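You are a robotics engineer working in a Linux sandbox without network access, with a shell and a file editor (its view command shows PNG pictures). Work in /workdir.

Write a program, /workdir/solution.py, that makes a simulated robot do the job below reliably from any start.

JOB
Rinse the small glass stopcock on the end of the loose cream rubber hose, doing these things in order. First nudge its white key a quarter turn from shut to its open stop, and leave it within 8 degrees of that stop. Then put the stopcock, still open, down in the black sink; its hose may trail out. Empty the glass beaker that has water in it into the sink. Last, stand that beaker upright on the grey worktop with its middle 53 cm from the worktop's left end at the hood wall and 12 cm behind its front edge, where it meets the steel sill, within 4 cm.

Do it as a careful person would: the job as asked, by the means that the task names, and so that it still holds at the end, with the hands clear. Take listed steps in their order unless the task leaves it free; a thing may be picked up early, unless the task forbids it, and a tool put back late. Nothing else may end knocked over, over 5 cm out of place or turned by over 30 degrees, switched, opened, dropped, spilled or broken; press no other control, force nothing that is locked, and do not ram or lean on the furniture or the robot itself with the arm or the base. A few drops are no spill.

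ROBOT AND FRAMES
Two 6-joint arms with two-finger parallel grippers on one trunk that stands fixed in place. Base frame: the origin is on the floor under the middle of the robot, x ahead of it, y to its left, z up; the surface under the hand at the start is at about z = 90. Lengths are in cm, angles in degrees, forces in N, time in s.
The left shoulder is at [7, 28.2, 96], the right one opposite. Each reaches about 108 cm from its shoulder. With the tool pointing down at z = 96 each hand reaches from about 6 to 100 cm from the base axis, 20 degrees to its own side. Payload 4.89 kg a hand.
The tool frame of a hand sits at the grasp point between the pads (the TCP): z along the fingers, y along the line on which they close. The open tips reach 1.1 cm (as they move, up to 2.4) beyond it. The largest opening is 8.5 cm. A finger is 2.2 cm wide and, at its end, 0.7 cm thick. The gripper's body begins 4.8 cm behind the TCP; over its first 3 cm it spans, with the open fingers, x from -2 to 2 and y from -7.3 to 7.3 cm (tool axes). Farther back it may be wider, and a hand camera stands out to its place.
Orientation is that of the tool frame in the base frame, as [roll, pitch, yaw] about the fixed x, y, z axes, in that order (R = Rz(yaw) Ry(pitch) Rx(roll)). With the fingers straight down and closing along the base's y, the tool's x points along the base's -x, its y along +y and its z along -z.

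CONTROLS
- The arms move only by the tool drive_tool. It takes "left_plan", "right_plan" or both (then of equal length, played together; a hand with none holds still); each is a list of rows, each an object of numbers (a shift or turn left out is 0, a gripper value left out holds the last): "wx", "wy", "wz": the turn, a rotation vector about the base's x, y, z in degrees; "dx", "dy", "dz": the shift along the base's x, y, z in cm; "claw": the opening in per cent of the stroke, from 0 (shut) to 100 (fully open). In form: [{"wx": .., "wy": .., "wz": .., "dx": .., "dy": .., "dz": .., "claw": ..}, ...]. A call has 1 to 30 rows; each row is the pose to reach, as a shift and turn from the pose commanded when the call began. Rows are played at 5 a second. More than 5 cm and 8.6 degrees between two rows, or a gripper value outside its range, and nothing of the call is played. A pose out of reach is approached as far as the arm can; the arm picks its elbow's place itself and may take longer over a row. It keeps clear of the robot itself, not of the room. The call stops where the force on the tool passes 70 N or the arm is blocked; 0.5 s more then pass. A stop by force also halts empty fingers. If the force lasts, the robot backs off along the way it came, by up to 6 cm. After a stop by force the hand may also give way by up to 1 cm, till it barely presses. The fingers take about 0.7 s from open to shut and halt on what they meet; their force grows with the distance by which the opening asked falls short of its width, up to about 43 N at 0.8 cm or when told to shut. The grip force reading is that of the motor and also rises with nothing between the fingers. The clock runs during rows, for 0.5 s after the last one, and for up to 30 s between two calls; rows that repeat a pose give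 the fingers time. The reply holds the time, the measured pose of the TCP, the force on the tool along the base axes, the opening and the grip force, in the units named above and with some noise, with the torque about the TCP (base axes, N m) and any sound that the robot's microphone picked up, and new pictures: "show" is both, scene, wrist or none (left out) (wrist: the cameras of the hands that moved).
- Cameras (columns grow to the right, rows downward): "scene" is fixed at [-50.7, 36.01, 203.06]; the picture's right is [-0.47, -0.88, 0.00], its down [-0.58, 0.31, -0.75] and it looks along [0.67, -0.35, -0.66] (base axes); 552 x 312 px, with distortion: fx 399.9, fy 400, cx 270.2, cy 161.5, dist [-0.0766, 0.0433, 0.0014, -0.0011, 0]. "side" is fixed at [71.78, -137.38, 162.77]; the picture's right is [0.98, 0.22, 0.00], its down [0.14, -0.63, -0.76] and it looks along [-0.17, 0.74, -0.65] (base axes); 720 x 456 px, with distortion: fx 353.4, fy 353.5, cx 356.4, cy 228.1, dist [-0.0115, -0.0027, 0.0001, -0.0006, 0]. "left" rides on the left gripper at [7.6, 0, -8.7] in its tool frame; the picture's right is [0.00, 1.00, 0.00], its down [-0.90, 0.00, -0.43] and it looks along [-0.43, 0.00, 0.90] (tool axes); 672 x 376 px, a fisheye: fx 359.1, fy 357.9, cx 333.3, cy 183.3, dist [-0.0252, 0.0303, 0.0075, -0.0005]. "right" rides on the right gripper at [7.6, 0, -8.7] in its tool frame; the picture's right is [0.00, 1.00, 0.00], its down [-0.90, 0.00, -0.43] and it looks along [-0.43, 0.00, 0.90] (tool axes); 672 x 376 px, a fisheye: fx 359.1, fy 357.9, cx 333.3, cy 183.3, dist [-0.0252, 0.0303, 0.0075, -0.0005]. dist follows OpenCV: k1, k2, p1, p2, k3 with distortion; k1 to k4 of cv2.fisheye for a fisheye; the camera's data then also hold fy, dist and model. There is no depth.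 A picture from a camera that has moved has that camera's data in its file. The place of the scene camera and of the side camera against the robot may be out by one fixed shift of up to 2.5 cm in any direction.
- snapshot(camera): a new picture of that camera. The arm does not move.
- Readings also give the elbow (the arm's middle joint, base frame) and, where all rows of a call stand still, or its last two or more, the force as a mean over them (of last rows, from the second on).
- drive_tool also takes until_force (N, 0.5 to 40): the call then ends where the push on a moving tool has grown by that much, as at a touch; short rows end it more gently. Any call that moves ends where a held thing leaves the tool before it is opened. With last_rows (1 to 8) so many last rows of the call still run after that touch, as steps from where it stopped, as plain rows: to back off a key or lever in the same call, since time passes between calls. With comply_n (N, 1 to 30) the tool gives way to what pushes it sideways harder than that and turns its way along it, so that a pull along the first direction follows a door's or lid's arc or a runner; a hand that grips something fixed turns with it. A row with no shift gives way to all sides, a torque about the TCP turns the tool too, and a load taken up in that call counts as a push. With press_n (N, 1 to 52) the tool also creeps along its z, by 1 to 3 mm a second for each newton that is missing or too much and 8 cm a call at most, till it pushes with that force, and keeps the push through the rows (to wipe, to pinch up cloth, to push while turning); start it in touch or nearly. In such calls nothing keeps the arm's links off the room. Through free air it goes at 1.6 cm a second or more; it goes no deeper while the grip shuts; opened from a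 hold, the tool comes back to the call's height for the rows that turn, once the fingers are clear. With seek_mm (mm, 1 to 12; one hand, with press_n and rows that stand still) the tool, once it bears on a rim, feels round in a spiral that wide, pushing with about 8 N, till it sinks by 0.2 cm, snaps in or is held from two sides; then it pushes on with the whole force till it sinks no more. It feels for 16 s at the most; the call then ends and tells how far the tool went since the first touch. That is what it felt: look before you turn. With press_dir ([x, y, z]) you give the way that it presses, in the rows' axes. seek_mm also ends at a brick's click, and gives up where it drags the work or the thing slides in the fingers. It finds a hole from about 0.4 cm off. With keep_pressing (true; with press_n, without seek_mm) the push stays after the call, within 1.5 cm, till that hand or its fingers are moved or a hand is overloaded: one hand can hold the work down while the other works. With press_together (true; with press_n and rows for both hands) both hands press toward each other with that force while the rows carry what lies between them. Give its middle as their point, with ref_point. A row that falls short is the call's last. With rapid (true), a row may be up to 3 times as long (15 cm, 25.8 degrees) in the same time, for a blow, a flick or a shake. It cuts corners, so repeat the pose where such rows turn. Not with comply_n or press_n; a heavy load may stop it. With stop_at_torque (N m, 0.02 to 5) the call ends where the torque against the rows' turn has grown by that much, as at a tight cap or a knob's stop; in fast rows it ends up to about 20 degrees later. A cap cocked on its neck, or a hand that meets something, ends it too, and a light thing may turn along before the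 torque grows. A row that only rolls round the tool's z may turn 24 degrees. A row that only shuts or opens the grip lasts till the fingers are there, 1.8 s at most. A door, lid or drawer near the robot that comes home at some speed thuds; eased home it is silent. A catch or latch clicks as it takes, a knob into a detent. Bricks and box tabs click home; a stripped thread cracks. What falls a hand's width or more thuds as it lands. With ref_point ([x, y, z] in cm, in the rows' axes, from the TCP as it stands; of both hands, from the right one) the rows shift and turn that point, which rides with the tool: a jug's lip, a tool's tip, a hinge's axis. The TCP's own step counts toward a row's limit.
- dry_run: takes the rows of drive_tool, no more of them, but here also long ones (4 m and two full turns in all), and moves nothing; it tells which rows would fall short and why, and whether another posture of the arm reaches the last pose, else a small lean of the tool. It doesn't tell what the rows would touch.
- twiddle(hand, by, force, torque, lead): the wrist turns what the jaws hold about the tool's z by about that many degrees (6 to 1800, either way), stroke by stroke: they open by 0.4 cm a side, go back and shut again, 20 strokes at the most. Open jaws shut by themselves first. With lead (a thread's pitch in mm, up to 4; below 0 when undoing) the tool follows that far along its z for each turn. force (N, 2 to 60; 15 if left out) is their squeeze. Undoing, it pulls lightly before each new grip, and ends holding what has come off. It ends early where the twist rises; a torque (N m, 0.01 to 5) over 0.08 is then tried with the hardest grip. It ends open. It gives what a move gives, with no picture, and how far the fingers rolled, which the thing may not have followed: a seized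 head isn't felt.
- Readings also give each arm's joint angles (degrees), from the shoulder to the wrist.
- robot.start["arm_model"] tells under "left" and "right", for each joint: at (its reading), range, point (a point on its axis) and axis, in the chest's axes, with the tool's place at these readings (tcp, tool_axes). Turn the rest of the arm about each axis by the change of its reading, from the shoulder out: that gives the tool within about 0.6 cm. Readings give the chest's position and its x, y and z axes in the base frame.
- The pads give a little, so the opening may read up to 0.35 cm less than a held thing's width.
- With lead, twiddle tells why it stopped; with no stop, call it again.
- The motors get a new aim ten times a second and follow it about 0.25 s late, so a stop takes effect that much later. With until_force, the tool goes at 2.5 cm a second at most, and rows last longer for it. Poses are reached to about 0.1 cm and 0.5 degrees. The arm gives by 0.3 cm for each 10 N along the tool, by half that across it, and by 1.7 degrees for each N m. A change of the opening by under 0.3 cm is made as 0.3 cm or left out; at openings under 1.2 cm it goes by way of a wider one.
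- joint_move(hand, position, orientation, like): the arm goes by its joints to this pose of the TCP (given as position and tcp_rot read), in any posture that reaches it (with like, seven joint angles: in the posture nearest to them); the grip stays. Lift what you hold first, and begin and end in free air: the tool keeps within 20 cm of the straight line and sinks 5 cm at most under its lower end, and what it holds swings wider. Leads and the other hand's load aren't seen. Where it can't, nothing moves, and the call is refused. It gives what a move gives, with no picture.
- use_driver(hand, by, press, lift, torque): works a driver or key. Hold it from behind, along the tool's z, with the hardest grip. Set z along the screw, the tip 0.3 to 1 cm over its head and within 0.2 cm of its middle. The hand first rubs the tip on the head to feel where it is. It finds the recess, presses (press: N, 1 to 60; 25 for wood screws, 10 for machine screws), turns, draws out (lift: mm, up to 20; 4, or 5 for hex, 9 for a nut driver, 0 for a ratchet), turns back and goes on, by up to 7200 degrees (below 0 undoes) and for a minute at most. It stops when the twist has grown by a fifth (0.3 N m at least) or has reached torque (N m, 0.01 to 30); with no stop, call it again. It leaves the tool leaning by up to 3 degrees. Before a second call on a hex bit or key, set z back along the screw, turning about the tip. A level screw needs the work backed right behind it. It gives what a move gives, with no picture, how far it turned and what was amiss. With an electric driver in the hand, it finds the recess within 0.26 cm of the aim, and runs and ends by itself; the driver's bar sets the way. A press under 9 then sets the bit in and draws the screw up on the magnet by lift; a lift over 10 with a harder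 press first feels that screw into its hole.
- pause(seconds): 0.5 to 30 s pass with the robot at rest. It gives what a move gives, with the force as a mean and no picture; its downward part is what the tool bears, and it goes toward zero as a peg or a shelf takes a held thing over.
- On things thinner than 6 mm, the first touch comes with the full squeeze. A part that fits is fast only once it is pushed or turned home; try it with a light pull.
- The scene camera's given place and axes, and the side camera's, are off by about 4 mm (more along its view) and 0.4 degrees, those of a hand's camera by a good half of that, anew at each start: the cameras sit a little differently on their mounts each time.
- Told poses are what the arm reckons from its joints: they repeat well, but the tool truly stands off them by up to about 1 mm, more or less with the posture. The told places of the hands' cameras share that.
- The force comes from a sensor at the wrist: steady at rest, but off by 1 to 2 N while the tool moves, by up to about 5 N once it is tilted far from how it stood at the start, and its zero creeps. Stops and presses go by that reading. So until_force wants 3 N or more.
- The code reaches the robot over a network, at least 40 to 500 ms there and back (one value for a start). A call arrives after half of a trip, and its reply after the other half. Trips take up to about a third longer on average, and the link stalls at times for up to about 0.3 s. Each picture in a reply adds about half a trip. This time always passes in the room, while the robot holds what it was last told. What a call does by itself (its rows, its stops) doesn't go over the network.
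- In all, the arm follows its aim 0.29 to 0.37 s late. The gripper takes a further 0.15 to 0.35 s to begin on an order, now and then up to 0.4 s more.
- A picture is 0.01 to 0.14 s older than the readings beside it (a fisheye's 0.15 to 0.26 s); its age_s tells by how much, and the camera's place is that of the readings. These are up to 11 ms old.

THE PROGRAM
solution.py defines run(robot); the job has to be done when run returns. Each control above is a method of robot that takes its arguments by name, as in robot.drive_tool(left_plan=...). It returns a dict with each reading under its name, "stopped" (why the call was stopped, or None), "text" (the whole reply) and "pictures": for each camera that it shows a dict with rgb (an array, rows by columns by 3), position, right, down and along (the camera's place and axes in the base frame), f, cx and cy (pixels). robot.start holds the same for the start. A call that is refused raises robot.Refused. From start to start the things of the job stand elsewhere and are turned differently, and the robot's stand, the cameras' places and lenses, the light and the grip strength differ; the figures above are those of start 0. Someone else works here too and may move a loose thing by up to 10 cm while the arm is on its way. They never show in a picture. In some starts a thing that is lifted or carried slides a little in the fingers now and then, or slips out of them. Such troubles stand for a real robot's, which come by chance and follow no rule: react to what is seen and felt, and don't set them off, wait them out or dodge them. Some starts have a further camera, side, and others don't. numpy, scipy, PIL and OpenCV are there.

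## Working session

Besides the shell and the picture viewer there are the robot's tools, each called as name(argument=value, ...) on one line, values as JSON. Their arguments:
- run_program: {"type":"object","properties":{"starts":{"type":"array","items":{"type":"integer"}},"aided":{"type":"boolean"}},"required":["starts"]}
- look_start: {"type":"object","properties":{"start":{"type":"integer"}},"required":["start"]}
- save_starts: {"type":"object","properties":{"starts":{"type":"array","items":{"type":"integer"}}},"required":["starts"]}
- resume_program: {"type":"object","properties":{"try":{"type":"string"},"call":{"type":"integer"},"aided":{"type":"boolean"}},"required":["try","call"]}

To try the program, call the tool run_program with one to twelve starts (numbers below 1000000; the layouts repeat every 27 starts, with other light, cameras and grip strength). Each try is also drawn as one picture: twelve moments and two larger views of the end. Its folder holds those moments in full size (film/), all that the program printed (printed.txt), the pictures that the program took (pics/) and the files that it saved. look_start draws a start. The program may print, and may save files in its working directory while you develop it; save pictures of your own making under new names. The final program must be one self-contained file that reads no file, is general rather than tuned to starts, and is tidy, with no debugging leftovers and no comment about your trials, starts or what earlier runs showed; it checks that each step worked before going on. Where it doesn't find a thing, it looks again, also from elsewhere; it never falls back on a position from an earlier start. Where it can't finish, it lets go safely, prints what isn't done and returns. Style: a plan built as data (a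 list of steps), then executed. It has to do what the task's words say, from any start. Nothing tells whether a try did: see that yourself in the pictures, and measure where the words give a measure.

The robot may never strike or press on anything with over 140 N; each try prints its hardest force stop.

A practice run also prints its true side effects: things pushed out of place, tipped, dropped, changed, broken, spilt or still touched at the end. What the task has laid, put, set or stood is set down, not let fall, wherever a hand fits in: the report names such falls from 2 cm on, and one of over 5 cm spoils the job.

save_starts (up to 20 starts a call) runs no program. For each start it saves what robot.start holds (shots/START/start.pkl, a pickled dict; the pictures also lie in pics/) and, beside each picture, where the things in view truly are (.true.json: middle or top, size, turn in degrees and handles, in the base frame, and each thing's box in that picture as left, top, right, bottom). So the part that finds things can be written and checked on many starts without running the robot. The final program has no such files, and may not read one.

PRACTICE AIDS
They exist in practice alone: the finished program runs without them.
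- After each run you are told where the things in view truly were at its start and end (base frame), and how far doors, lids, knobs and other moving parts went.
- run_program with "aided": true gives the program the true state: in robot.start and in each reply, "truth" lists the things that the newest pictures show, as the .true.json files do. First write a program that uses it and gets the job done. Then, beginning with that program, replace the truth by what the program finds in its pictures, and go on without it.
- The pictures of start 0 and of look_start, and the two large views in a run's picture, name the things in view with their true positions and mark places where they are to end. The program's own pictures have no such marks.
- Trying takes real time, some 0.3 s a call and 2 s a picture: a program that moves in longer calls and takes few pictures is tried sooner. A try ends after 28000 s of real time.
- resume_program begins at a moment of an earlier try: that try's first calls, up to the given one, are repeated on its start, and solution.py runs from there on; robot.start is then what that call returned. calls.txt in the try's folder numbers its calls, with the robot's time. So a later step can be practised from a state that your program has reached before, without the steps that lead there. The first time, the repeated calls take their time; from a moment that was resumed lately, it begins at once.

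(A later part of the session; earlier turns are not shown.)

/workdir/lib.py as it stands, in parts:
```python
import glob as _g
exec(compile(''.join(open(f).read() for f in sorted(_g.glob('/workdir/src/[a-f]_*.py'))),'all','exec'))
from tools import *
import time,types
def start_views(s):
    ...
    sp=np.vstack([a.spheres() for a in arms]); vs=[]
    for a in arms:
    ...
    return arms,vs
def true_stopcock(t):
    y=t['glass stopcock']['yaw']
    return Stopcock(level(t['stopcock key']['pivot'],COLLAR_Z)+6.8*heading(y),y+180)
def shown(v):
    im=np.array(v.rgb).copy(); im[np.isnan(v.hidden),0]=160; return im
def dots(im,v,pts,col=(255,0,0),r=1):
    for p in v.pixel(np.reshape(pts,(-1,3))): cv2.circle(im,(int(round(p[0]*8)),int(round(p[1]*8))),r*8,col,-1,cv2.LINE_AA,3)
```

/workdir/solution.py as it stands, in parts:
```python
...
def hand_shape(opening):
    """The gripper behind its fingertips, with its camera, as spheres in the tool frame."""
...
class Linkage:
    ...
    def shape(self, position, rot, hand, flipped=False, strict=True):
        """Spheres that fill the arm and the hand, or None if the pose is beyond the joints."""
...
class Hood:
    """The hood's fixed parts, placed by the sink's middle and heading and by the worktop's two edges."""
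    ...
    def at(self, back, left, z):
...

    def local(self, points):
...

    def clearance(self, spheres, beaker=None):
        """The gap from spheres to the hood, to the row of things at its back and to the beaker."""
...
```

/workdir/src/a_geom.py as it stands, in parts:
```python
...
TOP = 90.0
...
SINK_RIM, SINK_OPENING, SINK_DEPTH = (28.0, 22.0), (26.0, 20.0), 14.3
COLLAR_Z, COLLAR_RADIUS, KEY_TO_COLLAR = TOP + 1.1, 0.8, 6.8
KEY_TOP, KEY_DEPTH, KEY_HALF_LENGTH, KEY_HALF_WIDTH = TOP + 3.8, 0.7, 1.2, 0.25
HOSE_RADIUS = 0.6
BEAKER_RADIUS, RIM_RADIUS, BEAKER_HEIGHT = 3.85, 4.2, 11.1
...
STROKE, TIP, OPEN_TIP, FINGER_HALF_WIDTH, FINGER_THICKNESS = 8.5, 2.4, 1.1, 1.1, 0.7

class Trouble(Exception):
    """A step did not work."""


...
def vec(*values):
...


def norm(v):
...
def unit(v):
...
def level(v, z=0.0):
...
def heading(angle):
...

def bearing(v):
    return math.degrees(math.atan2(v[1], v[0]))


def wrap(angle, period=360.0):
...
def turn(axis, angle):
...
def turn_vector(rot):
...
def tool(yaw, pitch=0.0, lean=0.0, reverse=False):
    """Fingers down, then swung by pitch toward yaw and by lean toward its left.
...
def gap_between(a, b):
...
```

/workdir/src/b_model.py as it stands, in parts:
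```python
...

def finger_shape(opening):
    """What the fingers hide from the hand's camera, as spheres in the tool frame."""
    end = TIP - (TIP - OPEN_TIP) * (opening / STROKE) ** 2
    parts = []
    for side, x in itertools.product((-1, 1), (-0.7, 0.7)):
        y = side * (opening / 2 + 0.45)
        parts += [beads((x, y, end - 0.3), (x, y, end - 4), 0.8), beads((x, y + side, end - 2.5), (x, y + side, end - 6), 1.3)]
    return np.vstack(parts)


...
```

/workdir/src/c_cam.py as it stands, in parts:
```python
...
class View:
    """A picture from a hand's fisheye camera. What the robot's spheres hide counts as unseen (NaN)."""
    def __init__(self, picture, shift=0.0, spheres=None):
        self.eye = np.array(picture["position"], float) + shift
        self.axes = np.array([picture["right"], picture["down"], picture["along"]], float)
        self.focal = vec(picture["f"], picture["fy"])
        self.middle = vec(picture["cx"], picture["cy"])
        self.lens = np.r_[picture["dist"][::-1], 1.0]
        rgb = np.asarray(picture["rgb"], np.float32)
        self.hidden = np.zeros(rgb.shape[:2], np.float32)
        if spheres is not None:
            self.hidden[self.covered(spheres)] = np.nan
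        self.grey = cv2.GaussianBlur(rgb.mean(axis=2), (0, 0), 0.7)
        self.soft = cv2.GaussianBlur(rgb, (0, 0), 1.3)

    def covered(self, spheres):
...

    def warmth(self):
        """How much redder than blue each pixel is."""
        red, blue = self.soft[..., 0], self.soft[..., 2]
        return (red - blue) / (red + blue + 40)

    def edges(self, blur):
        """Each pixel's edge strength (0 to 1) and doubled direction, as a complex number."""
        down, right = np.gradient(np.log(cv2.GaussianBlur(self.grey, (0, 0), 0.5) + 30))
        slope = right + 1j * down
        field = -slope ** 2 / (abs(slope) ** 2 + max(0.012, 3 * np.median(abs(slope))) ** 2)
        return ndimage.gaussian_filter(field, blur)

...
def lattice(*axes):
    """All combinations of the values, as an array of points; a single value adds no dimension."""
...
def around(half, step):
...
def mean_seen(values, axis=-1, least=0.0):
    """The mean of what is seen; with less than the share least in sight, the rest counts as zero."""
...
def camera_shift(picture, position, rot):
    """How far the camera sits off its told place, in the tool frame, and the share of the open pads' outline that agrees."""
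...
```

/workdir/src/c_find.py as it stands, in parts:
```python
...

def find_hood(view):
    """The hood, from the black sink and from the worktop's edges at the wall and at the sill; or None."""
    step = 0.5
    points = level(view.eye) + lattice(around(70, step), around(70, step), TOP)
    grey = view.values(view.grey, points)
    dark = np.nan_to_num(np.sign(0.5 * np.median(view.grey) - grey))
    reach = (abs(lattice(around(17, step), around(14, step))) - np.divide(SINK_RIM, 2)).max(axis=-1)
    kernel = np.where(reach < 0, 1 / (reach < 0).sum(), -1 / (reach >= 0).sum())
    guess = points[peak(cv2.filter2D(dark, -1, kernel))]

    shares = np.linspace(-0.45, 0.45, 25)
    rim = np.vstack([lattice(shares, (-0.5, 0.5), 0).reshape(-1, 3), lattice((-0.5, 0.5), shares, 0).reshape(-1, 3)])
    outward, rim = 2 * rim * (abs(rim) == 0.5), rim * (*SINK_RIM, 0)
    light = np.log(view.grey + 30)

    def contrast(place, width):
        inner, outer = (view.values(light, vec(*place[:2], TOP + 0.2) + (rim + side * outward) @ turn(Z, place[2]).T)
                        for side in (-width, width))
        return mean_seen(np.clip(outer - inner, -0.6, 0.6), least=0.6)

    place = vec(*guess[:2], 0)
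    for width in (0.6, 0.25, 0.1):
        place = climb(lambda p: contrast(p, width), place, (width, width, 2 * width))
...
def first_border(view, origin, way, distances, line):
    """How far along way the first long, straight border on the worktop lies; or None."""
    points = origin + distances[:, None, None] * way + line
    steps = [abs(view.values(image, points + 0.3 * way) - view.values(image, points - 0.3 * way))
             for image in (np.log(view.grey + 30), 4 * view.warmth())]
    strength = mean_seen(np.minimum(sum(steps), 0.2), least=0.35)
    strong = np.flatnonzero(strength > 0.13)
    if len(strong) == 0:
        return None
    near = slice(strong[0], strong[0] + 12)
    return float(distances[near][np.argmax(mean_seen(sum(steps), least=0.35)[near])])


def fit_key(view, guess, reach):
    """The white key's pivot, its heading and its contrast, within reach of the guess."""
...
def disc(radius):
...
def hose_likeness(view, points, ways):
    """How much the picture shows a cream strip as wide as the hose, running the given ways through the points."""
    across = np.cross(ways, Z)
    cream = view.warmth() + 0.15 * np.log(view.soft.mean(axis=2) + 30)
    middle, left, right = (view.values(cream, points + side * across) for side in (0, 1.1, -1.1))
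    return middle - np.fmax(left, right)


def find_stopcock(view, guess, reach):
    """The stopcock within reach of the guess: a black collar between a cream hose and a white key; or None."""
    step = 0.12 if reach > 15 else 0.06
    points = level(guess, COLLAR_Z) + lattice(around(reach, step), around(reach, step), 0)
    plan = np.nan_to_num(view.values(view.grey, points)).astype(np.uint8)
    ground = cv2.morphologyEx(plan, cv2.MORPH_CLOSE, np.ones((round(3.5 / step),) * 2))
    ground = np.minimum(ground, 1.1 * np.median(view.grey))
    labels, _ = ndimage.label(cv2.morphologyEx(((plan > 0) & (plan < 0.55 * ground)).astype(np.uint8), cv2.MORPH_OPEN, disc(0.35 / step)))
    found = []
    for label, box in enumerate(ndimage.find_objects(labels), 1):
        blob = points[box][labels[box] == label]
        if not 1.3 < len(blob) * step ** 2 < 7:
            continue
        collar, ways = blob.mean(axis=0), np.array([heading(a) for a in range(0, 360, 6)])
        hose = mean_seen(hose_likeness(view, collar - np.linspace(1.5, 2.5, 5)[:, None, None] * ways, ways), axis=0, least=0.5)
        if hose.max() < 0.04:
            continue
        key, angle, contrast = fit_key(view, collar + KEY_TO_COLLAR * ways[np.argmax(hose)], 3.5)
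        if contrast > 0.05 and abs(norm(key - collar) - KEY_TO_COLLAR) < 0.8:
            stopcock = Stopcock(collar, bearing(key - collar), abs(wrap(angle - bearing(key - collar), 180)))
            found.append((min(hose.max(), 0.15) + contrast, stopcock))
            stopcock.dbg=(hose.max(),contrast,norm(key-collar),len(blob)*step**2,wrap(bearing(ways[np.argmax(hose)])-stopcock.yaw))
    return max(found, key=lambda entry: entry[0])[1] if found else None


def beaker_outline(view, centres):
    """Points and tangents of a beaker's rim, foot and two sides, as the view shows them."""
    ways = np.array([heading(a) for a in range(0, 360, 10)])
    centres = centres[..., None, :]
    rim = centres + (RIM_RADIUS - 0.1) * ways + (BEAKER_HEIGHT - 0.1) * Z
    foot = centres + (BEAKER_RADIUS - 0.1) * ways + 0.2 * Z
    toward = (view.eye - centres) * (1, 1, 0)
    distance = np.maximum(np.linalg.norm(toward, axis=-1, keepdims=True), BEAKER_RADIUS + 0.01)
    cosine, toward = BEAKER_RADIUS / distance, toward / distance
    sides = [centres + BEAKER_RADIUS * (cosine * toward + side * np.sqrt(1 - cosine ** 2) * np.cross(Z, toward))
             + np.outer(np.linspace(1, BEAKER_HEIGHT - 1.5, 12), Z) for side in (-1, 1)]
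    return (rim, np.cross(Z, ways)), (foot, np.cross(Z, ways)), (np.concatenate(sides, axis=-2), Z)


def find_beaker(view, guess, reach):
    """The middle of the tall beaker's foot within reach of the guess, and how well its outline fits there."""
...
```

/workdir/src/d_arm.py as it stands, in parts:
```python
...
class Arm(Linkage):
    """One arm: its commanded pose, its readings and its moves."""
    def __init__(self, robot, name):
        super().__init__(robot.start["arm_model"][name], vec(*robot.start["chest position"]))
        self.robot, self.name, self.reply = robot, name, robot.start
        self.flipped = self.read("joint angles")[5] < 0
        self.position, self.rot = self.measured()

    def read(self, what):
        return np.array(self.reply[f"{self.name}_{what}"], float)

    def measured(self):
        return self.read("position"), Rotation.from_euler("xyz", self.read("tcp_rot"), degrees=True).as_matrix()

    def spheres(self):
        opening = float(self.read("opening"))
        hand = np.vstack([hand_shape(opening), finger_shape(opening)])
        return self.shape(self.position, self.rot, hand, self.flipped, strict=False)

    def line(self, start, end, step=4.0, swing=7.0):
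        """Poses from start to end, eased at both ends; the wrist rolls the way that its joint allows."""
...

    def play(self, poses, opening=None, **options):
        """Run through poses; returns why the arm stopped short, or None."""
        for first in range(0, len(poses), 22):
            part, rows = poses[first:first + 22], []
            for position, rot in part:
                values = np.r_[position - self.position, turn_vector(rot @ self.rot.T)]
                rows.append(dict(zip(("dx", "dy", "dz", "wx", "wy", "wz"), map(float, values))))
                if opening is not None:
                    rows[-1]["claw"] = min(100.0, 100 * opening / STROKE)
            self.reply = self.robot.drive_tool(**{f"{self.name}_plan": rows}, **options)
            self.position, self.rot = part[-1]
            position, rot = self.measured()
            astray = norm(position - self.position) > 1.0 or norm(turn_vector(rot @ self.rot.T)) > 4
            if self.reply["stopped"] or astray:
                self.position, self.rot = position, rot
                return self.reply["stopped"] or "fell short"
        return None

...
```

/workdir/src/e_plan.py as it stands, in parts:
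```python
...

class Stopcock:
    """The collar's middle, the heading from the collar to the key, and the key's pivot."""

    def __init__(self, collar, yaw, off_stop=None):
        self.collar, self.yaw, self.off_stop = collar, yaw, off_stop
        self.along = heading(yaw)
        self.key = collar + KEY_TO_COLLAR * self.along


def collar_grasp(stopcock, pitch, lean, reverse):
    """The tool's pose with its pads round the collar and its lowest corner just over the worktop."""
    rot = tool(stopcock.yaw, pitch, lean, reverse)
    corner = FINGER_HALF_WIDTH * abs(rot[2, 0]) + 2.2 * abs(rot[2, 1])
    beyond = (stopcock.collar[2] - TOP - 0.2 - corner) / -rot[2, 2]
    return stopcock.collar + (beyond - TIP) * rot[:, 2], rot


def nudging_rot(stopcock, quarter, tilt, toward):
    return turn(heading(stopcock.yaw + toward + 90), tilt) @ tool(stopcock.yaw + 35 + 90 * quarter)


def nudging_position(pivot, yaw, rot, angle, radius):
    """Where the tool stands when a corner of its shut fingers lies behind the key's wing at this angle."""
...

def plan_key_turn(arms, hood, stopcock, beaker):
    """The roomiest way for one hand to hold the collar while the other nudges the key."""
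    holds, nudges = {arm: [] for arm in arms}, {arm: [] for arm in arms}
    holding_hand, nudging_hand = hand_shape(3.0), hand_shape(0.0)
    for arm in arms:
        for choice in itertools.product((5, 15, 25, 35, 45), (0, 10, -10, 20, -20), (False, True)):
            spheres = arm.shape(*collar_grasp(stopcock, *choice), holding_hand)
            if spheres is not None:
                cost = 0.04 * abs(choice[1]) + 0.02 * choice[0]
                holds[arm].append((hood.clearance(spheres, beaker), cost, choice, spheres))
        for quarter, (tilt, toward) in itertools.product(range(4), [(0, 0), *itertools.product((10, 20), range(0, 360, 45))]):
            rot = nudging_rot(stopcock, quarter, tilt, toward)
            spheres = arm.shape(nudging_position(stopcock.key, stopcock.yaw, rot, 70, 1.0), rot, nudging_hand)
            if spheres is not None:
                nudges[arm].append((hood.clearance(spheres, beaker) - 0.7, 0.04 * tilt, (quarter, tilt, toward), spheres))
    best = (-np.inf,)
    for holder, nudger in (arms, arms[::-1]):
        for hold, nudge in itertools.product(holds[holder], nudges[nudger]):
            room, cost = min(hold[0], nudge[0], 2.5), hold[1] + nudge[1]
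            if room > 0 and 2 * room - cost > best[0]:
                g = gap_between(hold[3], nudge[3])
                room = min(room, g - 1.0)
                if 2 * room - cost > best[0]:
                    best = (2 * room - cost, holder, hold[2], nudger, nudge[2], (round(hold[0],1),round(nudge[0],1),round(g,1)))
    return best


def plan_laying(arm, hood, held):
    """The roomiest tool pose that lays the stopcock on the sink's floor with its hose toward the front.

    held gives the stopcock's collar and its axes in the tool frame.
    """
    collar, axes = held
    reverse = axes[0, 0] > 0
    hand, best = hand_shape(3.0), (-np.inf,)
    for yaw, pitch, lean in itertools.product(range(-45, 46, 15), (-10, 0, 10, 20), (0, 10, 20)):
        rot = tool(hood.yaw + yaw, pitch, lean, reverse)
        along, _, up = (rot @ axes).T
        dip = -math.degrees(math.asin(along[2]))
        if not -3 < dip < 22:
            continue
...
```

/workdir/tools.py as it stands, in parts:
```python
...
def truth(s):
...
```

```bash
cd /workdir; python - <<'E'
s=open('src/c_cam.py').read()
s=s.replace('''        self.soft = cv2.GaussianBlur(rgb, (0, 0), 1.3)
''','''        self.light = np.log(self.grey + 30)
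        red, green, blue = cv2.GaussianBlur(rgb, (0, 0), 1.3).transpose(2, 0, 1)
        self.warmth = (red - blue) / (red + blue + 40)
        self.cream = self.warmth + 0.15 * np.log(green + 30)
        self.aqua = (green - red) / (green + red + 40)
''')
a=s.index('    def warmth(self):'); b=s.index('    def edges(self')
s=s[:a]+s[b:]
open('src/c_cam.py','w').write(s)
s=open('src/c_find.py').read()
s=s.replace("    light = np.log(view.grey + 30)\n","").replace("view.values(light,","view.values(view.light,").replace("(np.log(view.grey + 30), 4 * view.warmth())","(view.light, 4 * view.warmth)")
s=s.replace("    cream = view.warmth() + 0.15 * np.log(view.soft.mean(axis=2) + 30)\n","").replace("view.values(cream,","view.values(view.cream,")
a=s.index('def find_stopcock'); b=s.index('def beaker_outline')
s=s[:a]+'''def find_stopcock(view, hood, guess, reach, height=COLLAR_Z):
    """The stopcock within reach of the guess: a black collar between a cream hose and a white key; or None."""
    step = 0.12 if reach > 15 else 0.06
    points = level(guess, height) + lattice(around(reach, step), around(reach, step), 0)
    plan = np.nan_to_num(view.values(view.grey, points)).astype(np.uint8)
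    ground = np.minimum(cv2.morphologyEx(plan, cv2.MORPH_CLOSE, np.ones((round(3.5 / step),) * 2)), 1.1 * np.median(view.grey))
    black = ((plan > 0) & (plan < 0.55 * ground)).astype(np.uint8)
    labels, _ = ndimage.label(cv2.morphologyEx(black, cv2.MORPH_OPEN, disc(0.35 / step)))
    ways, found = headings(np.arange(0, 360, 6)), []
    for label, box in enumerate(ndimage.find_objects(labels), 1):
        blob = points[box][labels[box] == label]
        collar = blob.mean(axis=0)
        if not (1.3 < len(blob) * step ** 2 < 6 and -hood.to_edge - 8 < hood.local(collar)[0] < 8):
            continue
        hose = mean_seen(hose_likeness(view, collar - np.linspace(1.5, 2.5, 5)[:, None, None] * ways, ways), axis=0, least=0.5)
        if hose.max() < 0.03:
            continue
        key, angle, contrast = fit_key(view, collar + KEY_TO_COLLAR * ways[np.argmax(hose)], 2.5)
        if contrast > 0.06 and abs(norm(key - collar) - KEY_TO_COLLAR) < 0.7:
            found.append((min(hose.max(), 0.15) + min(contrast, 0.2), Stopcock(collar, key, angle)))
    return max(found, key=lambda entry: entry[0])[1] if found else None


def collar_is_at(view, stopcock):
    across = np.cross(stopcock.along, Z)
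    middle = view.values(view.grey, stopcock.collar + np.outer(around(0.4, 0.2), across))
    beside = view.values(view.grey, stopcock.collar + np.outer((-1.5, -1.3, 1.3, 1.5), across))
    return not mean_seen(middle) > 0.6 * mean_seen(beside) > 0


def trace_hose(view, stopcock):
    """The hose's course from the collar on, as far as it is seen: points 1 cm apart, in the stopcock's axes."""
    course, yaw = [level(stopcock.collar - 1.5 * stopcock.along, TOP + HOSE_RADIUS)], stopcock.yaw + 180
    while len(course) < 34:
        yaws = yaw + around(36, 4)
        ways = headings(yaws)
        fits = mean_seen(hose_likeness(view, course[-1] + np.linspace(0.7, 3, 6)[:, None, None] * ways, ways), axis=0, least=0.7)
        if fits.max() < 0.015:
            break
        yaw = yaws[np.argmax(fits)]
        course.append(course[-1] + heading(yaw))
    return (np.array(course) - stopcock.collar) @ turn(Z, stopcock.yaw)


'''+s[b:]
s=s.replace("ways = np.array([heading(a) for a in range(0, 360, 10)])","ways = headings(np.arange(0, 360, 10))")
open('src/c_find.py','w').write(s)
s=open('src/a_geom.py').read()
s=s.replace('''def bearing(v):''','''def headings(angles):
    return np.array([heading(angle) for angle in angles])


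def bearing(v):''').replace("TOP + 1.1, 0.8, 6.8","TOP + 1.1, 0.8, 6.6")
open('src/a_geom.py','w').write(s)

s=open('src/d_arm.py').read()
a=s.index('    def play(self')
s=s[:a]+'''    def play(self, poses, opening=None, touch=None):
        """Run through poses; with touch (N), stop there and return True. Any other stop is a trouble."""
        options = {"until_force": touch} if touch else {}
        for first in range(0, len(poses), 22):
            part, rows = poses[first:first + 22], []
            for position, rot in part:
                values = np.r_[position - self.position, turn_vector(rot @ self.rot.T)]
                rows.append(dict(zip(("dx", "dy", "dz", "wx", "wy", "wz"), map(float, values))))
                if opening is not None:
                    rows[-1]["claw"] = min(100.0, 100 * opening / STROKE)
            self.reply = self.robot.drive_tool(**{f"{self.name}_plan": rows}, **options)
            self.position, self.rot = part[-1]
            position, rot = self.measured()
            stopped = self.reply["stopped"]
            if stopped or norm(position - self.position) > 1.0 or norm(turn_vector(rot @ self.rot.T)) > 4:
                self.position, self.rot = position, rot
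                if touch and stopped and "force" in stopped:
                    return True
                raise Trouble(stopped or f"the {self.name} hand fell short")
        return False

    def move(self, position, rot=None, step=4.0, swing=7.0, opening=None, touch=None):
        end = (np.asarray(position, float), self.rot if rot is None else rot)
        return self.play(self.line((self.position, self.rot), end, step, swing), opening, touch)

    def grip(self, opening):
        self.play([(self.position, self.rot)], opening)
        return self.opening()

    def flip(self, position, rot):
        """Go by the joints to a pose with the wrist turned over, so that the camera rides on top of a level hand."""
        self.reply = self.robot.joint_move(hand=self.name, position=position.tolist(), like=[45, 0, 0, 110, 20, -90, 0],
                                           orientation=Rotation.from_matrix(rot).as_euler("xyz", degrees=True).tolist())
        self.position, self.rot = self.measured()
        self.flipped = self.read("joint angles")[5] < 0
        if self.reply["stopped"] or not self.flipped:
            raise Trouble("the wrist did not turn over")

    def load(self):
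        """The downward force on the hand at rest."""
        self.reply = self.robot.pause(seconds=1.0)
        return -float(self.read("wrist_force")[2])

    def look(self, other):
        """A picture from the hand at rest; open pads in it put the camera's place right."""
        self.robot.pause(seconds=0.5)
        self.reply = self.robot.snapshot(camera=self.name)
        picture = self.reply["pictures"][self.name]
        if self.opening() > STROKE - 0.05 and self.camera[1] < 0.97:
            self.camera = max(self.camera, camera_shift(picture, *self.measured()), key=lambda fit: fit[1])
        return View(picture, self.rot @ self.camera[0], np.vstack([self.spheres(), other.spheres()]))


'''
s=s.replace('''        self.position, self.rot = self.measured()

    def read(self, what):
        return np.array(self.reply[f"{self.name}_{what}"], float)
''','''        self.position, self.rot = self.measured()
        self.camera = (np.zeros(3), 0.7)

    def read(self, what):
        return np.array(self.reply[f"{self.name}_{what}"], float)

    def opening(self):
        return float(self.read("opening"))
''').replace('''        opening = float(self.read("opening"))
        hand = np.vstack([hand_shape(opening), finger_shape(opening)])''','''        hand = np.vstack([hand_shape(self.opening()), finger_shape(self.opening())])''')
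open('src/d_arm.py','w').write(s)

s=open('src/e_plan.py').read()
a=s.index('class Stopcock'); b=s.index('def collar_grasp')
s=s[:a]+s[b:s.index('def plan_key_turn')]+'''def plan_key_turn(arms, hood, stopcock, beaker):
    """The roomiest way for one hand to hold the collar while the other nudges the key.

    Returns the room that it leaves, the holding arm and its grasp, and the nudging arm and its stance.
    """
    holds, nudges = {arm: [] for arm in arms}, {arm: [] for arm in arms}
    holding_hand, nudging_hand = hand_shape(COLLAR_OPENING), hand_shape(0.0)
    tilts = [(0, 0), *itertools.product((10, 20), range(0, 360, 45))]
    for arm in arms:
        for grasp in itertools.product((5, 15, 25, 35, 45), (0, 10, -10, 20, -20), (False, True)):
            spheres = arm.shape(*collar_grasp(stopcock, *grasp), holding_hand)
            if spheres is not None:
                holds[arm].append((hood.clearance(spheres, beaker), 0.02 * grasp[0] + 0.04 * abs(grasp[1]), grasp, spheres))
        for quarter, (tilt, toward) in itertools.product(range(4), tilts):
            rot = nudging_rot(stopcock, quarter, tilt, toward)
            spheres = arm.shape(nudging_position(stopcock.key, stopcock.yaw, rot, 70, 1.0), rot, nudging_hand)
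            if spheres is not None:
                nudges[arm].append((hood.clearance(spheres, beaker) - 0.7, 0.04 * tilt, (quarter, tilt, toward), spheres))
    best, plan = -np.inf, (-np.inf, None, None, None, None)
    for holder, nudger in (arms, arms[::-1]):
        for hold, nudge in itertools.product(holds[holder], nudges[nudger]):
            room, cost = min(hold[0], nudge[0], 2.5), hold[1] + nudge[1]
            if room > 0 and 2 * room - cost > best:
                room = min(room, gap_between(hold[3], nudge[3]) - 1.0)
                if 2 * room - cost > best:
                    best, plan = 2 * room - cost, (room, holder, hold[2], nudger, nudge[2])
    return plan


def single_grasps(arm, hood, stopcock, beaker):
    """The grasps of the collar that leave room, each with its merit."""
    hand, merits = hand_shape(COLLAR_OPENING), {}
    for grasp in itertools.product((-10, 0, 10, 20, 30), (-20, -10, 0, 10, 20), (False, True)):
        spheres = arm.shape(*collar_grasp(stopcock, *grasp), hand)
        room = -1 if spheres is None else hood.clearance(spheres, beaker)
        if room > 0.3:
            merits[grasp] = min(room, 2.0) - 0.01 * abs(grasp[0]) - 0.01 * abs(grasp[1])
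    if not merits:
        raise Trouble("there is no room to take the stopcock")
    return merits


def laying_places(arm, hood):
    """For each way to hold the tool, the roomiest place for the collar on the sink's floor, with that room."""
    hand, places = hand_shape(COLLAR_OPENING), []
    for yaw, pitch, lean, reverse in itertools.product(range(-60, 61, 15), (0, 10, 20), (0, 10, 20), (False, True)):
        rot, best = tool(hood.yaw + yaw, pitch, lean, reverse), (0.8, None)
        for back, left in itertools.product((0, -2, 2, 3.5), range(-2, 5)):
            place = hood.at(back, left, COLLAR_Z - SINK_DEPTH)
            spheres = arm.shape(place - 1.7 * rot[:, 2], rot, hand)
            if spheres is not None:
                end = hood.local(place + (KEY_TO_COLLAR + 1.2) * heading(hood.yaw + yaw))[:2]
                room = min(hood.clearance(spheres), *(np.divide(SINK_OPENING, 2) - abs(end)), 2.5)
                best = max(best, (room, place), key=lambda entry: entry[0])
        if best[1] is not None:
            places.append((*best, rot))
    return places


def plan_laying(arm, hood, stopcock, hose, beaker, places):
    """The grasp, and the tool's pose in the sink, that lay the stopcock level with its hose trailing to the front left."""
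    best, plan = -np.inf, None
    for grasp, merit in single_grasps(arm, hood, stopcock, beaker).items():
        position, rot = collar_grasp(stopcock, *grasp)
        for room, place, laying_rot in places:
            change = laying_rot @ rot.T
            along, _, up = (change @ turn(Z, stopcock.yaw)).T
            end = hood.local(place + (KEY_TO_COLLAR + 1.2) * along)[:2]
            if not -0.35 < along[2] < 0.06 or (np.divide(SINK_OPENING, 2) - abs(end)).min() < 1.2:
                continue
            astray = abs(wrap(bearing(along) + bearing(hose[-1]) - hood.yaw - 155))
            value = merit + room - 0.03 * math.degrees(math.acos(min(1, up[2]))) - (astray / 45) ** 2
            if value > best:
                raised = place - KEY_TO_COLLAR * min(along[2], 0) * Z
                best, plan = value, (grasp, raised + change @ (position - stopcock.collar), laying_rot)
    if plan is None:
        raise Trouble("there is no way to lay the stopcock in the sink")
    return plan


def level_hand(yaw):
    """A nearly level hand with its camera on top."""
    return tool(yaw, 80, 0, True)


def plan_beaker_grasp(arm, hood, place):
    """The roomiest heading from which a level hand comes at a beaker that stands at this place."""
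    def merit(yaw):
        shapes = [arm.shape(level(place, GRIP_Z) - back * heading(yaw), level_hand(yaw), hand_shape(STROKE), True) for back in (0, 12)]
        room = min(-9 if spheres is None else hood.clearance(spheres) for spheres in shapes)
        return min(room, 1.5) - 0.01 * abs(yaw - hood.yaw - POURING_YAW)

    return max(hood.yaw + np.arange(10, 81, 10), key=merit)


def pouring_pose(hood, tilt):
    """The tool's pose with the beaker tilted to its left and its lip over the sink."""
    yaw = hood.yaw + POURING_YAW
    tipping, way = turn(-heading(yaw), tilt), heading(yaw + 90)
    lip = tipping @ ((TOP + BEAKER_HEIGHT - GRIP_Z) * Z + RIM_RADIUS * way)
    return level(hood.at(1, 0, 0) - 2 * way - lip, TOP + 15), tipping @ level_hand(yaw)


'''
open('src/e_plan.py','w').write(s)
s=open('src/c_find.py').read()
s=s.replace('''def find_hood(view):''','''class Stopcock:
    """The collar's middle, the key's pivot, the heading from one to the other, and how far the key is turned from shut."""

    def __init__(self, collar, key, key_heading):
        self.collar, self.key, self.yaw = collar, key, bearing(key - collar)
        self.along = heading(self.yaw)
        self.turned = wrap(key_heading - self.yaw - 135, 180) + 45


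def find_hood(view):''')
open('src/c_find.py','w').write(s)
s=open('src/a_geom.py').read()
s=s.replace('''

class Trouble''','''
# How things are held.
COLLAR_OPENING, GRIP_Z, POURING_YAW = 3.4, TOP + 6.8, 50.0


class Trouble''')
open('src/a_geom.py','w').write(s)
E
cat > src/f_job.py <<'E'
# ---------------------------------------------------------------- the job

class Job:
    """What is known of the things, and the steps of the work."""

    def __init__(self, robot):
        self.left, self.right = self.arms = Arm(robot, "left"), Arm(robot, "right")
        self.hood = self.stopcock = self.beaker = self.places = None
        self.hose = [-X]
        self.beaker_in_hand = False

    def other(self, arm):
        return self.right if arm is self.left else self.left

    def look(self, arm):
        return arm.look(self.other(arm))

    def travel(self, arm, position, rot, opening=None):
        """Go to a pose by the first way that keeps clear of the hood, the beaker and the other arm."""
        other = self.other(arm).spheres()
        hand = hand_shape(arm.opening() if opening is None else opening)

        def room(pose):
            spheres = arm.shape(*pose, hand, arm.flipped)
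            return -9 if spheres is None else min(self.hood.clearance(spheres, self.beaker), gap_between(spheres, other) - 1)

        start, end = (arm.position, arm.rot), (position, rot)
        home, high = unit(level(arm.base - position)), max(arm.position[2], position[2], TOP + 22)
        detours = [[]] + [[(level(position, high + up) + back * home + out * arm.side * Y, rot)]
                          for up, back, out in itertools.product((0, 10, 22), (0, 12), (0, 14))]
        detours = [first + detour for first in ([], [(level(arm.position, high), rot)], [(level(arm.position, high), arm.rot)])
                   for detour in detours]
        enough, best, way = min(1.5, room(end) - 0.1), -np.inf, None
        for detour in detours:
            stops = [start, *detour, end]
            poses = [pose for a, b in zip(stops, stops[1:]) for pose in arm.line(a, b)]
            least = min(map(room, poses[::-2]))
            if least > best:
                best, way = least, poses
            if best >= enough:
                break
        if best < min(0, room(start)) - 0.5:
            raise Trouble(f"there is no free way for the {arm.name} hand")
        arm.play(way, opening)

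    def park(self, arm):
        place = self.hood.at(-24, -14, TOP + 34) if arm is self.left else self.hood.at(-28, -88, TOP + 30)
        if norm(arm.position - place) > 1:
            self.travel(arm, place, tool(self.hood.yaw), 0.0)

    # ------------------------------------------------------------ looking

    def survey(self):
        """Find the hood, the beaker and the stopcock."""
        for position in ((38, 25, 128), (32, 18, 130), (46, 16, 126), (40, 28, 120)):
            self.left.move(position, tool(0), opening=STROKE)
            self.hood = find_hood(self.look(self.left))
            if self.hood:
                break
        else:
            raise Trouble("the sink is not in sight")
        self.seek_stopcock()
        self.seek_beaker()

    def seek_stopcock(self):
        """Look over the front of the worktop for the stopcock, and follow its hose."""
        viewpoints = [(self.right, -28, -52), (self.right, -20, -64), (self.right, -34, -42),
                      (self.left, -26, -24), (self.left, -18, -34), (self.right, -12, -48)]
        for arm, back, left in viewpoints:
            if arm is self.left:
                self.park(self.right)
            elif self.hood.local(self.left.position)[1] < left + 25:
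                self.park(self.left)
            position = self.hood.at(back, left, TOP + 33)
            self.travel(arm, position, tool(self.hood.yaw), STROKE)
            if self.spot_stopcock(self.look(arm), position, 40):
                return
        raise Trouble("the stopcock is not in sight")

    def spot_stopcock(self, view, guess, reach):
        stopcock = find_stopcock(view, self.hood, guess, reach)
        if stopcock:
            self.stopcock = stopcock
            self.hose = max(self.hose, trace_hose(view, stopcock), key=len)
        return stopcock

    def seek_beaker(self):
        """Look for the beaker with water in it."""
        for back, left in ((-22, -16), (-26, -28), (-16, -32), (-20, -44)):
            if self.hood.local(self.right.position)[1] > left - 30:
                self.park(self.right)
            position = self.hood.at(back, left, TOP + 36)
            self.travel(self.left, position, tool(self.hood.yaw), STROKE)
            if self.spot_beaker(self.look(self.left), position, 24):
                return
        raise Trouble("the beaker is not in sight")

    def spot_beaker(self, view, guess, reach):
        beaker, fit = find_beaker(view, guess, reach)
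        if fit > 0.38:
            self.beaker = beaker
        return fit > 0.38


E
cat > src/x_dev.py <<'E'


import pickle, os
def log(*a):
    with open('log.txt','a') as f: print(*a,file=f)
def R1(v,n=2): return np.round(v,n).tolist() if v is not None else None
class Spy:
    def __init__(s,robot):
        s.robot=robot; s.start=robot.start; s.Refused=robot.Refused; s.known={}; s.n=0; s.calls=0; s.last=robot.start; s.note(robot.start); s.job=None
    def note(s,rep):
        s.last=rep
        for t in rep.get('truth') or []: s.known[t['name']+('_top' if 'top' in t else '')]=t
    def __getattr__(s,name):
        def call(**kw):
            import sys
            rep=getattr(s.robot,name)(**kw); s.note(rep); s.calls+=1
            f=sys._getframe(1); who=[]
            while f:
                if f.f_locals.get('self').__class__.__name__=='Job' and f.f_code.co_name not in('look',): who.append(f.f_code.co_name)
                f=f.f_back
            tag='.'.join(who[:2][::-1])
            if name=='snapshot':
                s.n+=1; cam=kw['camera']; arm=[a for a in s.job.arms if a.name==cam][0]
                pickle.dump(dict(pic=rep['pictures'][cam],known=dict(s.known),name=cam,tag=tag,camera=arm.camera,hood=s.job.hood and (s.job.hood.sink,s.job.hood.yaw,s.job.hood.to_edge,s.job.hood.to_wall),
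                    spheres=np.vstack([a.spheres() for a in s.job.arms]),rot=arm.rot,position=arm.position,opening=arm.opening()),open(f'snap_{s.n:02d}_{who[0] if who else ""}.pkl','wb'))
                log(f'c{s.calls} t{rep["time_s"]} snap {s.n} {cam} {tag}',s.facts())
            elif name!='pause' or kw['seconds']>.5:
                h='left' if 'left_plan' in kw else 'right'
                snd=[l for l in rep['text'].splitlines() if 'sound' in l or 'hear' in l or 'microph' in l]
                log(f'c{s.calls} t{rep["time_s"]} {tag} {h[0]}',rep[h+'_position'],'F',rep[h+'_wrist_force'],'o',rep[h+'_opening'],(rep['stopped'] or '')[:90],*snd)
            return rep
        return call
    def facts(s):
        k=s.known
        if 'stopcock key' not in k or 'tall beaker' not in k: return ''
        return 'TRUE key %s %s yaw %s tilt %s bk %s'%(k['stopcock key']['pivot'],k['stopcock key']['now'],wrap(k['glass stopcock']['yaw']+180),k['glass stopcock']['tilt'],k['tall beaker']['centre'])
def _spy(name,show):
    f=globals()[name]
    def g(*a,**k):
        r=f(*a,**k); log('   ',name,None if r is None else show(r)); return r
    globals()[name]=g
_spy('find_hood',lambda h:(R1(h.sink),R1([h.yaw,h.to_edge,h.to_wall])))
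_spy('find_stopcock',lambda c:('collar',R1(c.collar[:2]),'key',R1(c.key[:2]),'yaw',R1(c.yaw,1),'turned',R1(c.turned,1)))
_spy('find_beaker',lambda r:(R1(r[0][:2]),R1(r[1])))
_spy('trace_hose',lambda h:(len(h),round(wrap(bearing(h[-1])-180))))
_spy('camera_shift',lambda r:(R1(r[0]),R1(r[1])))
_spy('plan_key_turn',lambda r:(R1(r[0]),r[1] and r[1].name,r[2],r[4]))
_spy('plan_laying',lambda r:(r[0],R1(r[1]),R1(Rotation.from_matrix(r[2]).as_euler('xyz',degrees=True),0)))
_init=Job.__init__
def _init2(self,robot):
    _init(self,robot)
    if isinstance(robot,Spy): robot.job=self
Job.__init__=_init2
if 'run' in globals():
    _run=run
    def run(robot): _run(Spy(robot))
E
cat > mk.sh <<'E'
#!/bin/bash
cat src/[a-g]_*.py src/x_dev.py "$@" > solution.py; python -m py_compile solution.py
E
cat > e5.py <<'E'
def run(robot):
    spy=Spy(robot); job=Job(spy)
    try: job.survey()
    except Trouble as t: print(t); return
    sc=job.stopcock; job.park(job.left); arm=job.right
    mid=(sc.collar+sc.key)/2
    for yaw in (-60,30,120):
        try:
            job.travel(arm,level(mid,TOP+17),tool(yaw),STROKE); job.spot_stopcock(job.look(arm),mid,14)
        except Trouble as t: print(t)
E
./mk.sh e5.py; cat > /tmp/a.py <<'E'
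from lib import *
def true_stopcock(t):
    y=t['glass stopcock']['yaw']; k=level(t['stopcock key']['pivot'],COLLAR_Z)
    return Stopcock(k+KEY_TO_COLLAR*heading(y),k,y+90+t['stopcock key']['now'])
for s in range(0,27):
    arms,vs=start_views(s); t=truth(s); T=true_stopcock(t); B=vec(*t['tall beaker']['centre']); hood=Hood(vec(*t['cup sink_top']['top']),0,33,15)
    c=find_stopcock(vs[1],hood,vec(52,-10,0),40); h=trace_hose(vs[1],T)
    t0=time.time(); pl=laying_places(arms[0],hood); t1=time.time()
    g,p,R=plan_laying(arms[0],hood,T,h,B,pl); ch=R@collar_grasp(T,*g)[1].T; al=ch@T.along
    print(s,c and ((c.collar-T.collar)[:2].round(2),round(c.turned)),len(h),round(wrap(bearing(h[-1])-180)),g,hood.local(p).round(1),'yaw',round(bearing(al)),'az',round((bearing(al)+bearing(h[-1]))%360),'tilt',round(math.degrees(math.acos(min(1,ch[2,2])))),round(hood.clearance(arms[0].shape(p,R,hand_shape(3.4))),1),round(t1-t0,1),plan_beaker_grasp(arms[1],hood,B),plan_beaker_grasp(arms[1],hood,hood.goal))
E
python - <<'E'
s=open('/workdir/lib.py').read()
a=s.index('def true_stopcock'); b=s.index('def shown')
s=s[:a]+'''def true_stopcock(t):
    y=t['glass stopcock']['yaw']; k=level(t['stopcock key']['pivot'],COLLAR_Z)
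    return Stopcock(k+KEY_TO_COLLAR*heading(y),k,y+90+t['stopcock key']['now'])
def view_of(q):
    c=q['camera']
    if q['opening']>8.45 and c[1]<.97: c=max(c,camera_shift(q['pic'],q['position'],q['rot']),key=lambda f:f[1])
    v=View(q['pic'],q['rot']@c[0],q['spheres']); v.rgb=q['pic']['rgb']; return v
'''+s[b:]
open('/workdir/lib.py','w').write(s)
E
python - < /tmp/a.py
```

```text
0 (array([-0.2 , -0.11]), 0) 24 -72 (10, -20, True) [-2.   0.4 79.2] yaw 45 az 153 tilt 30 2.3 1.4 50 50
1 (array([-0.17, -0.07]), 1) 34 54 (0, 20, False) [-0.5 -0.5 78.9] yaw -45 az 189 tilt 0 1.8 1.4 50 50
2 (array([ 0.1 , -0.09]), 0) 3 -2 (0, 20, True) [-2.2  2.3 78.9] yaw -15 az 163 tilt 0 2.7 1.4 50 50
3 (array([-0.27,  0.2 ]), -1) 34 -25 (0, 20, True) [-2.2  2.3 78.9] yaw -15 az 140 tilt 0 2.6 1.5 50 50
4 (array([-0.33,  0.02]), 0) 31 -70 (20, 0, True) [-2.4  0.6 78.5] yaw 45 az 155 tilt 0 2.5 1.5 50 50
5 (array([-0.38, -0.09]), 4) 17 -16 (0, 10, True) [-2.2  2.4 78.6] yaw -15 az 149 tilt 10 2.6 1.5 50 50
6 (array([-0.14, -0.01]), 0) 34 0 (0, 20, True) [-2.2  2.3 78.9] yaw -15 az 165 tilt 0 2.8 1.5 50 50
7 (array([0.05, 0.04]), 1) 23 -7 (0, 20, True) [-0.2  3.3 78.9] yaw -15 az 158 tilt 0 2.7 1.4 50 50
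8 (array([ 0.02, -0.08]), 0) 22 -36 (0, 20, True) [-2.2  1.3 78.9] yaw -15 az 129 tilt 0 2.3 1.4 50 50
9 (array([-0.23, -0.17]), -1) 34 40 (0, 20, False) [ 1.5  0.5 78.9] yaw -45 az 175 tilt 0 2.4 1.4 50 50
10 (array([0.28, 0.3 ]), 0) 21 -6 (0, 20, True) [-2.2  2.3 78.9] yaw -15 az 159 tilt 0 2.7 1.4 50 50
11 (array([ 0.06, -0.27]), 2) 18 -9 (0, 20, True) [-0.2  3.3 78.9] yaw -15 az 156 tilt 0 2.7 1.4 50 50
12 (array([0.1 , 0.09]), 2) 24 38 (0, 20, False) [ 1.5  0.5 78.9] yaw -45 az 173 tilt 0 2.4 1.4 50 50
13 (array([-0.17,  0.04]), 2) 24 -46 (10, 20, True) [-2.2  3.1 79.1] yaw 15 az 149 tilt 0 2.7 1.4 50 50
14 None 10 -2 (10, 20, False) [ 1.4  1.3 79.1] yaw -15 az 163 tilt 0 2.0 1.4 50 50
15 (array([ 0.05, -0.14]), 2) 2 14 (0, 10, False) [ 1.5  0.5 78.6] yaw -45 az 149 tilt 10 2.3 1.4 50 50
16 (array([-0.14, -0.16]), 2) 33 -65 (30, -10, True) [-0.6  0.4 80.2] yaw 45 az 160 tilt 14 2.9 1.4 50 50
17 (array([-0.04, -0.16]), 2) 7 -19 (0, 20, True) [-2.2  2.3 78.9] yaw -15 az 146 tilt 0 2.8 1.4 50 50
18 (array([-0.2 , -0.08]), 2) 26 -50 (20, 0, True) [-0.4  1.4 78.5] yaw 30 az 160 tilt 10 2.8 1.4 50 50
19 (array([-0.44, -0.33]), 1) 11 -34 (0, -10, True) [-2.2  1.4 78.6] yaw -15 az 131 tilt 30 2.4 1.4 50 50
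20 (array([-0.06, -0.2 ]), 1) 15 11 (0, 20, True) [-2.2  2.3 78.9] yaw -15 az 176 tilt 0 2.7 1.5 50 50
21 (array([-0.01,  0.15]), 1) 8 -20 (0, 20, True) [-2.2  2.3 78.9] yaw -15 az 145 tilt 0 2.6 1.4 50 50
22 (array([ 0.11, -0.07]), 1) 7 -17 (0, 20, True) [-2.2  1.3 78.9] yaw -15 az 148 tilt 0 2.3 1.5 50 50
23 (array([0.04, 0.11]), -2) 12 -22 (0, 20, True) [-0.2  3.3 78.9] yaw -15 az 143 tilt 0 2.7 1.5 50 50
24 (array([-0.45, -0.19]), 5) 34 -23 (0, 20, True) [-2.2  1.3 78.9] yaw -15 az 142 tilt 0 2.3 1.4 50 50
25 (array([-0.19, -0.05]), -1) 34 -97 (10, 0, True) [-2.1 -0.3 78.5] yaw 60 az 143 tilt 0 2.5 1.4 50 50
26 (array([-0.14, -0.08]), 0) 31 -108 (10, 0, True) [-2.1 -0.3 78.5] yaw 60 az 132 tilt 0 2.5 1.5 50 50
```

```bash
cd /workdir; python - <<'E'
s=open('src/e_plan.py').read()
a=s.index('    corner = FINGER_HALF_WIDTH * abs'); b=s.index('def nudging_rot')
s=s[:a]+'''    lowest = max(abs(rot[2]) @ (FINGER_HALF_WIDTH, opening / 2 + FINGER_THICKNESS, tip_reach(opening))
                 for opening in (COLLAR_OPENING, 2 * COLLAR_RADIUS))
    return stopcock.collar + rot[:, 2] * (TOP + 0.15 + lowest - COLLAR_Z) / rot[2, 2], rot


'''+s[b:]
s=s.replace("min(room, 2.0) - 0.01 * abs(grasp[0]) - 0.01 * abs(grasp[1])","min(room, 2.0) - 0.01 * abs(grasp[0]) - (grasp[1] / 24) ** 2")
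open('src/e_plan.py','w').write(s)
s=open('src/b_model.py').read()
s=s.replace('''def finger_shape(opening):''','''def tip_reach(opening):
    return TIP - (TIP - OPEN_TIP) * (opening / STROKE) ** 2


def finger_shape(opening):''').replace("    end = TIP - (TIP - OPEN_TIP) * (opening / STROKE) ** 2\n    parts = []","    end, parts = tip_reach(opening), []")
open('src/b_model.py','w').write(s)
E
./mk.sh e5.py
```

```text
(no output)
```

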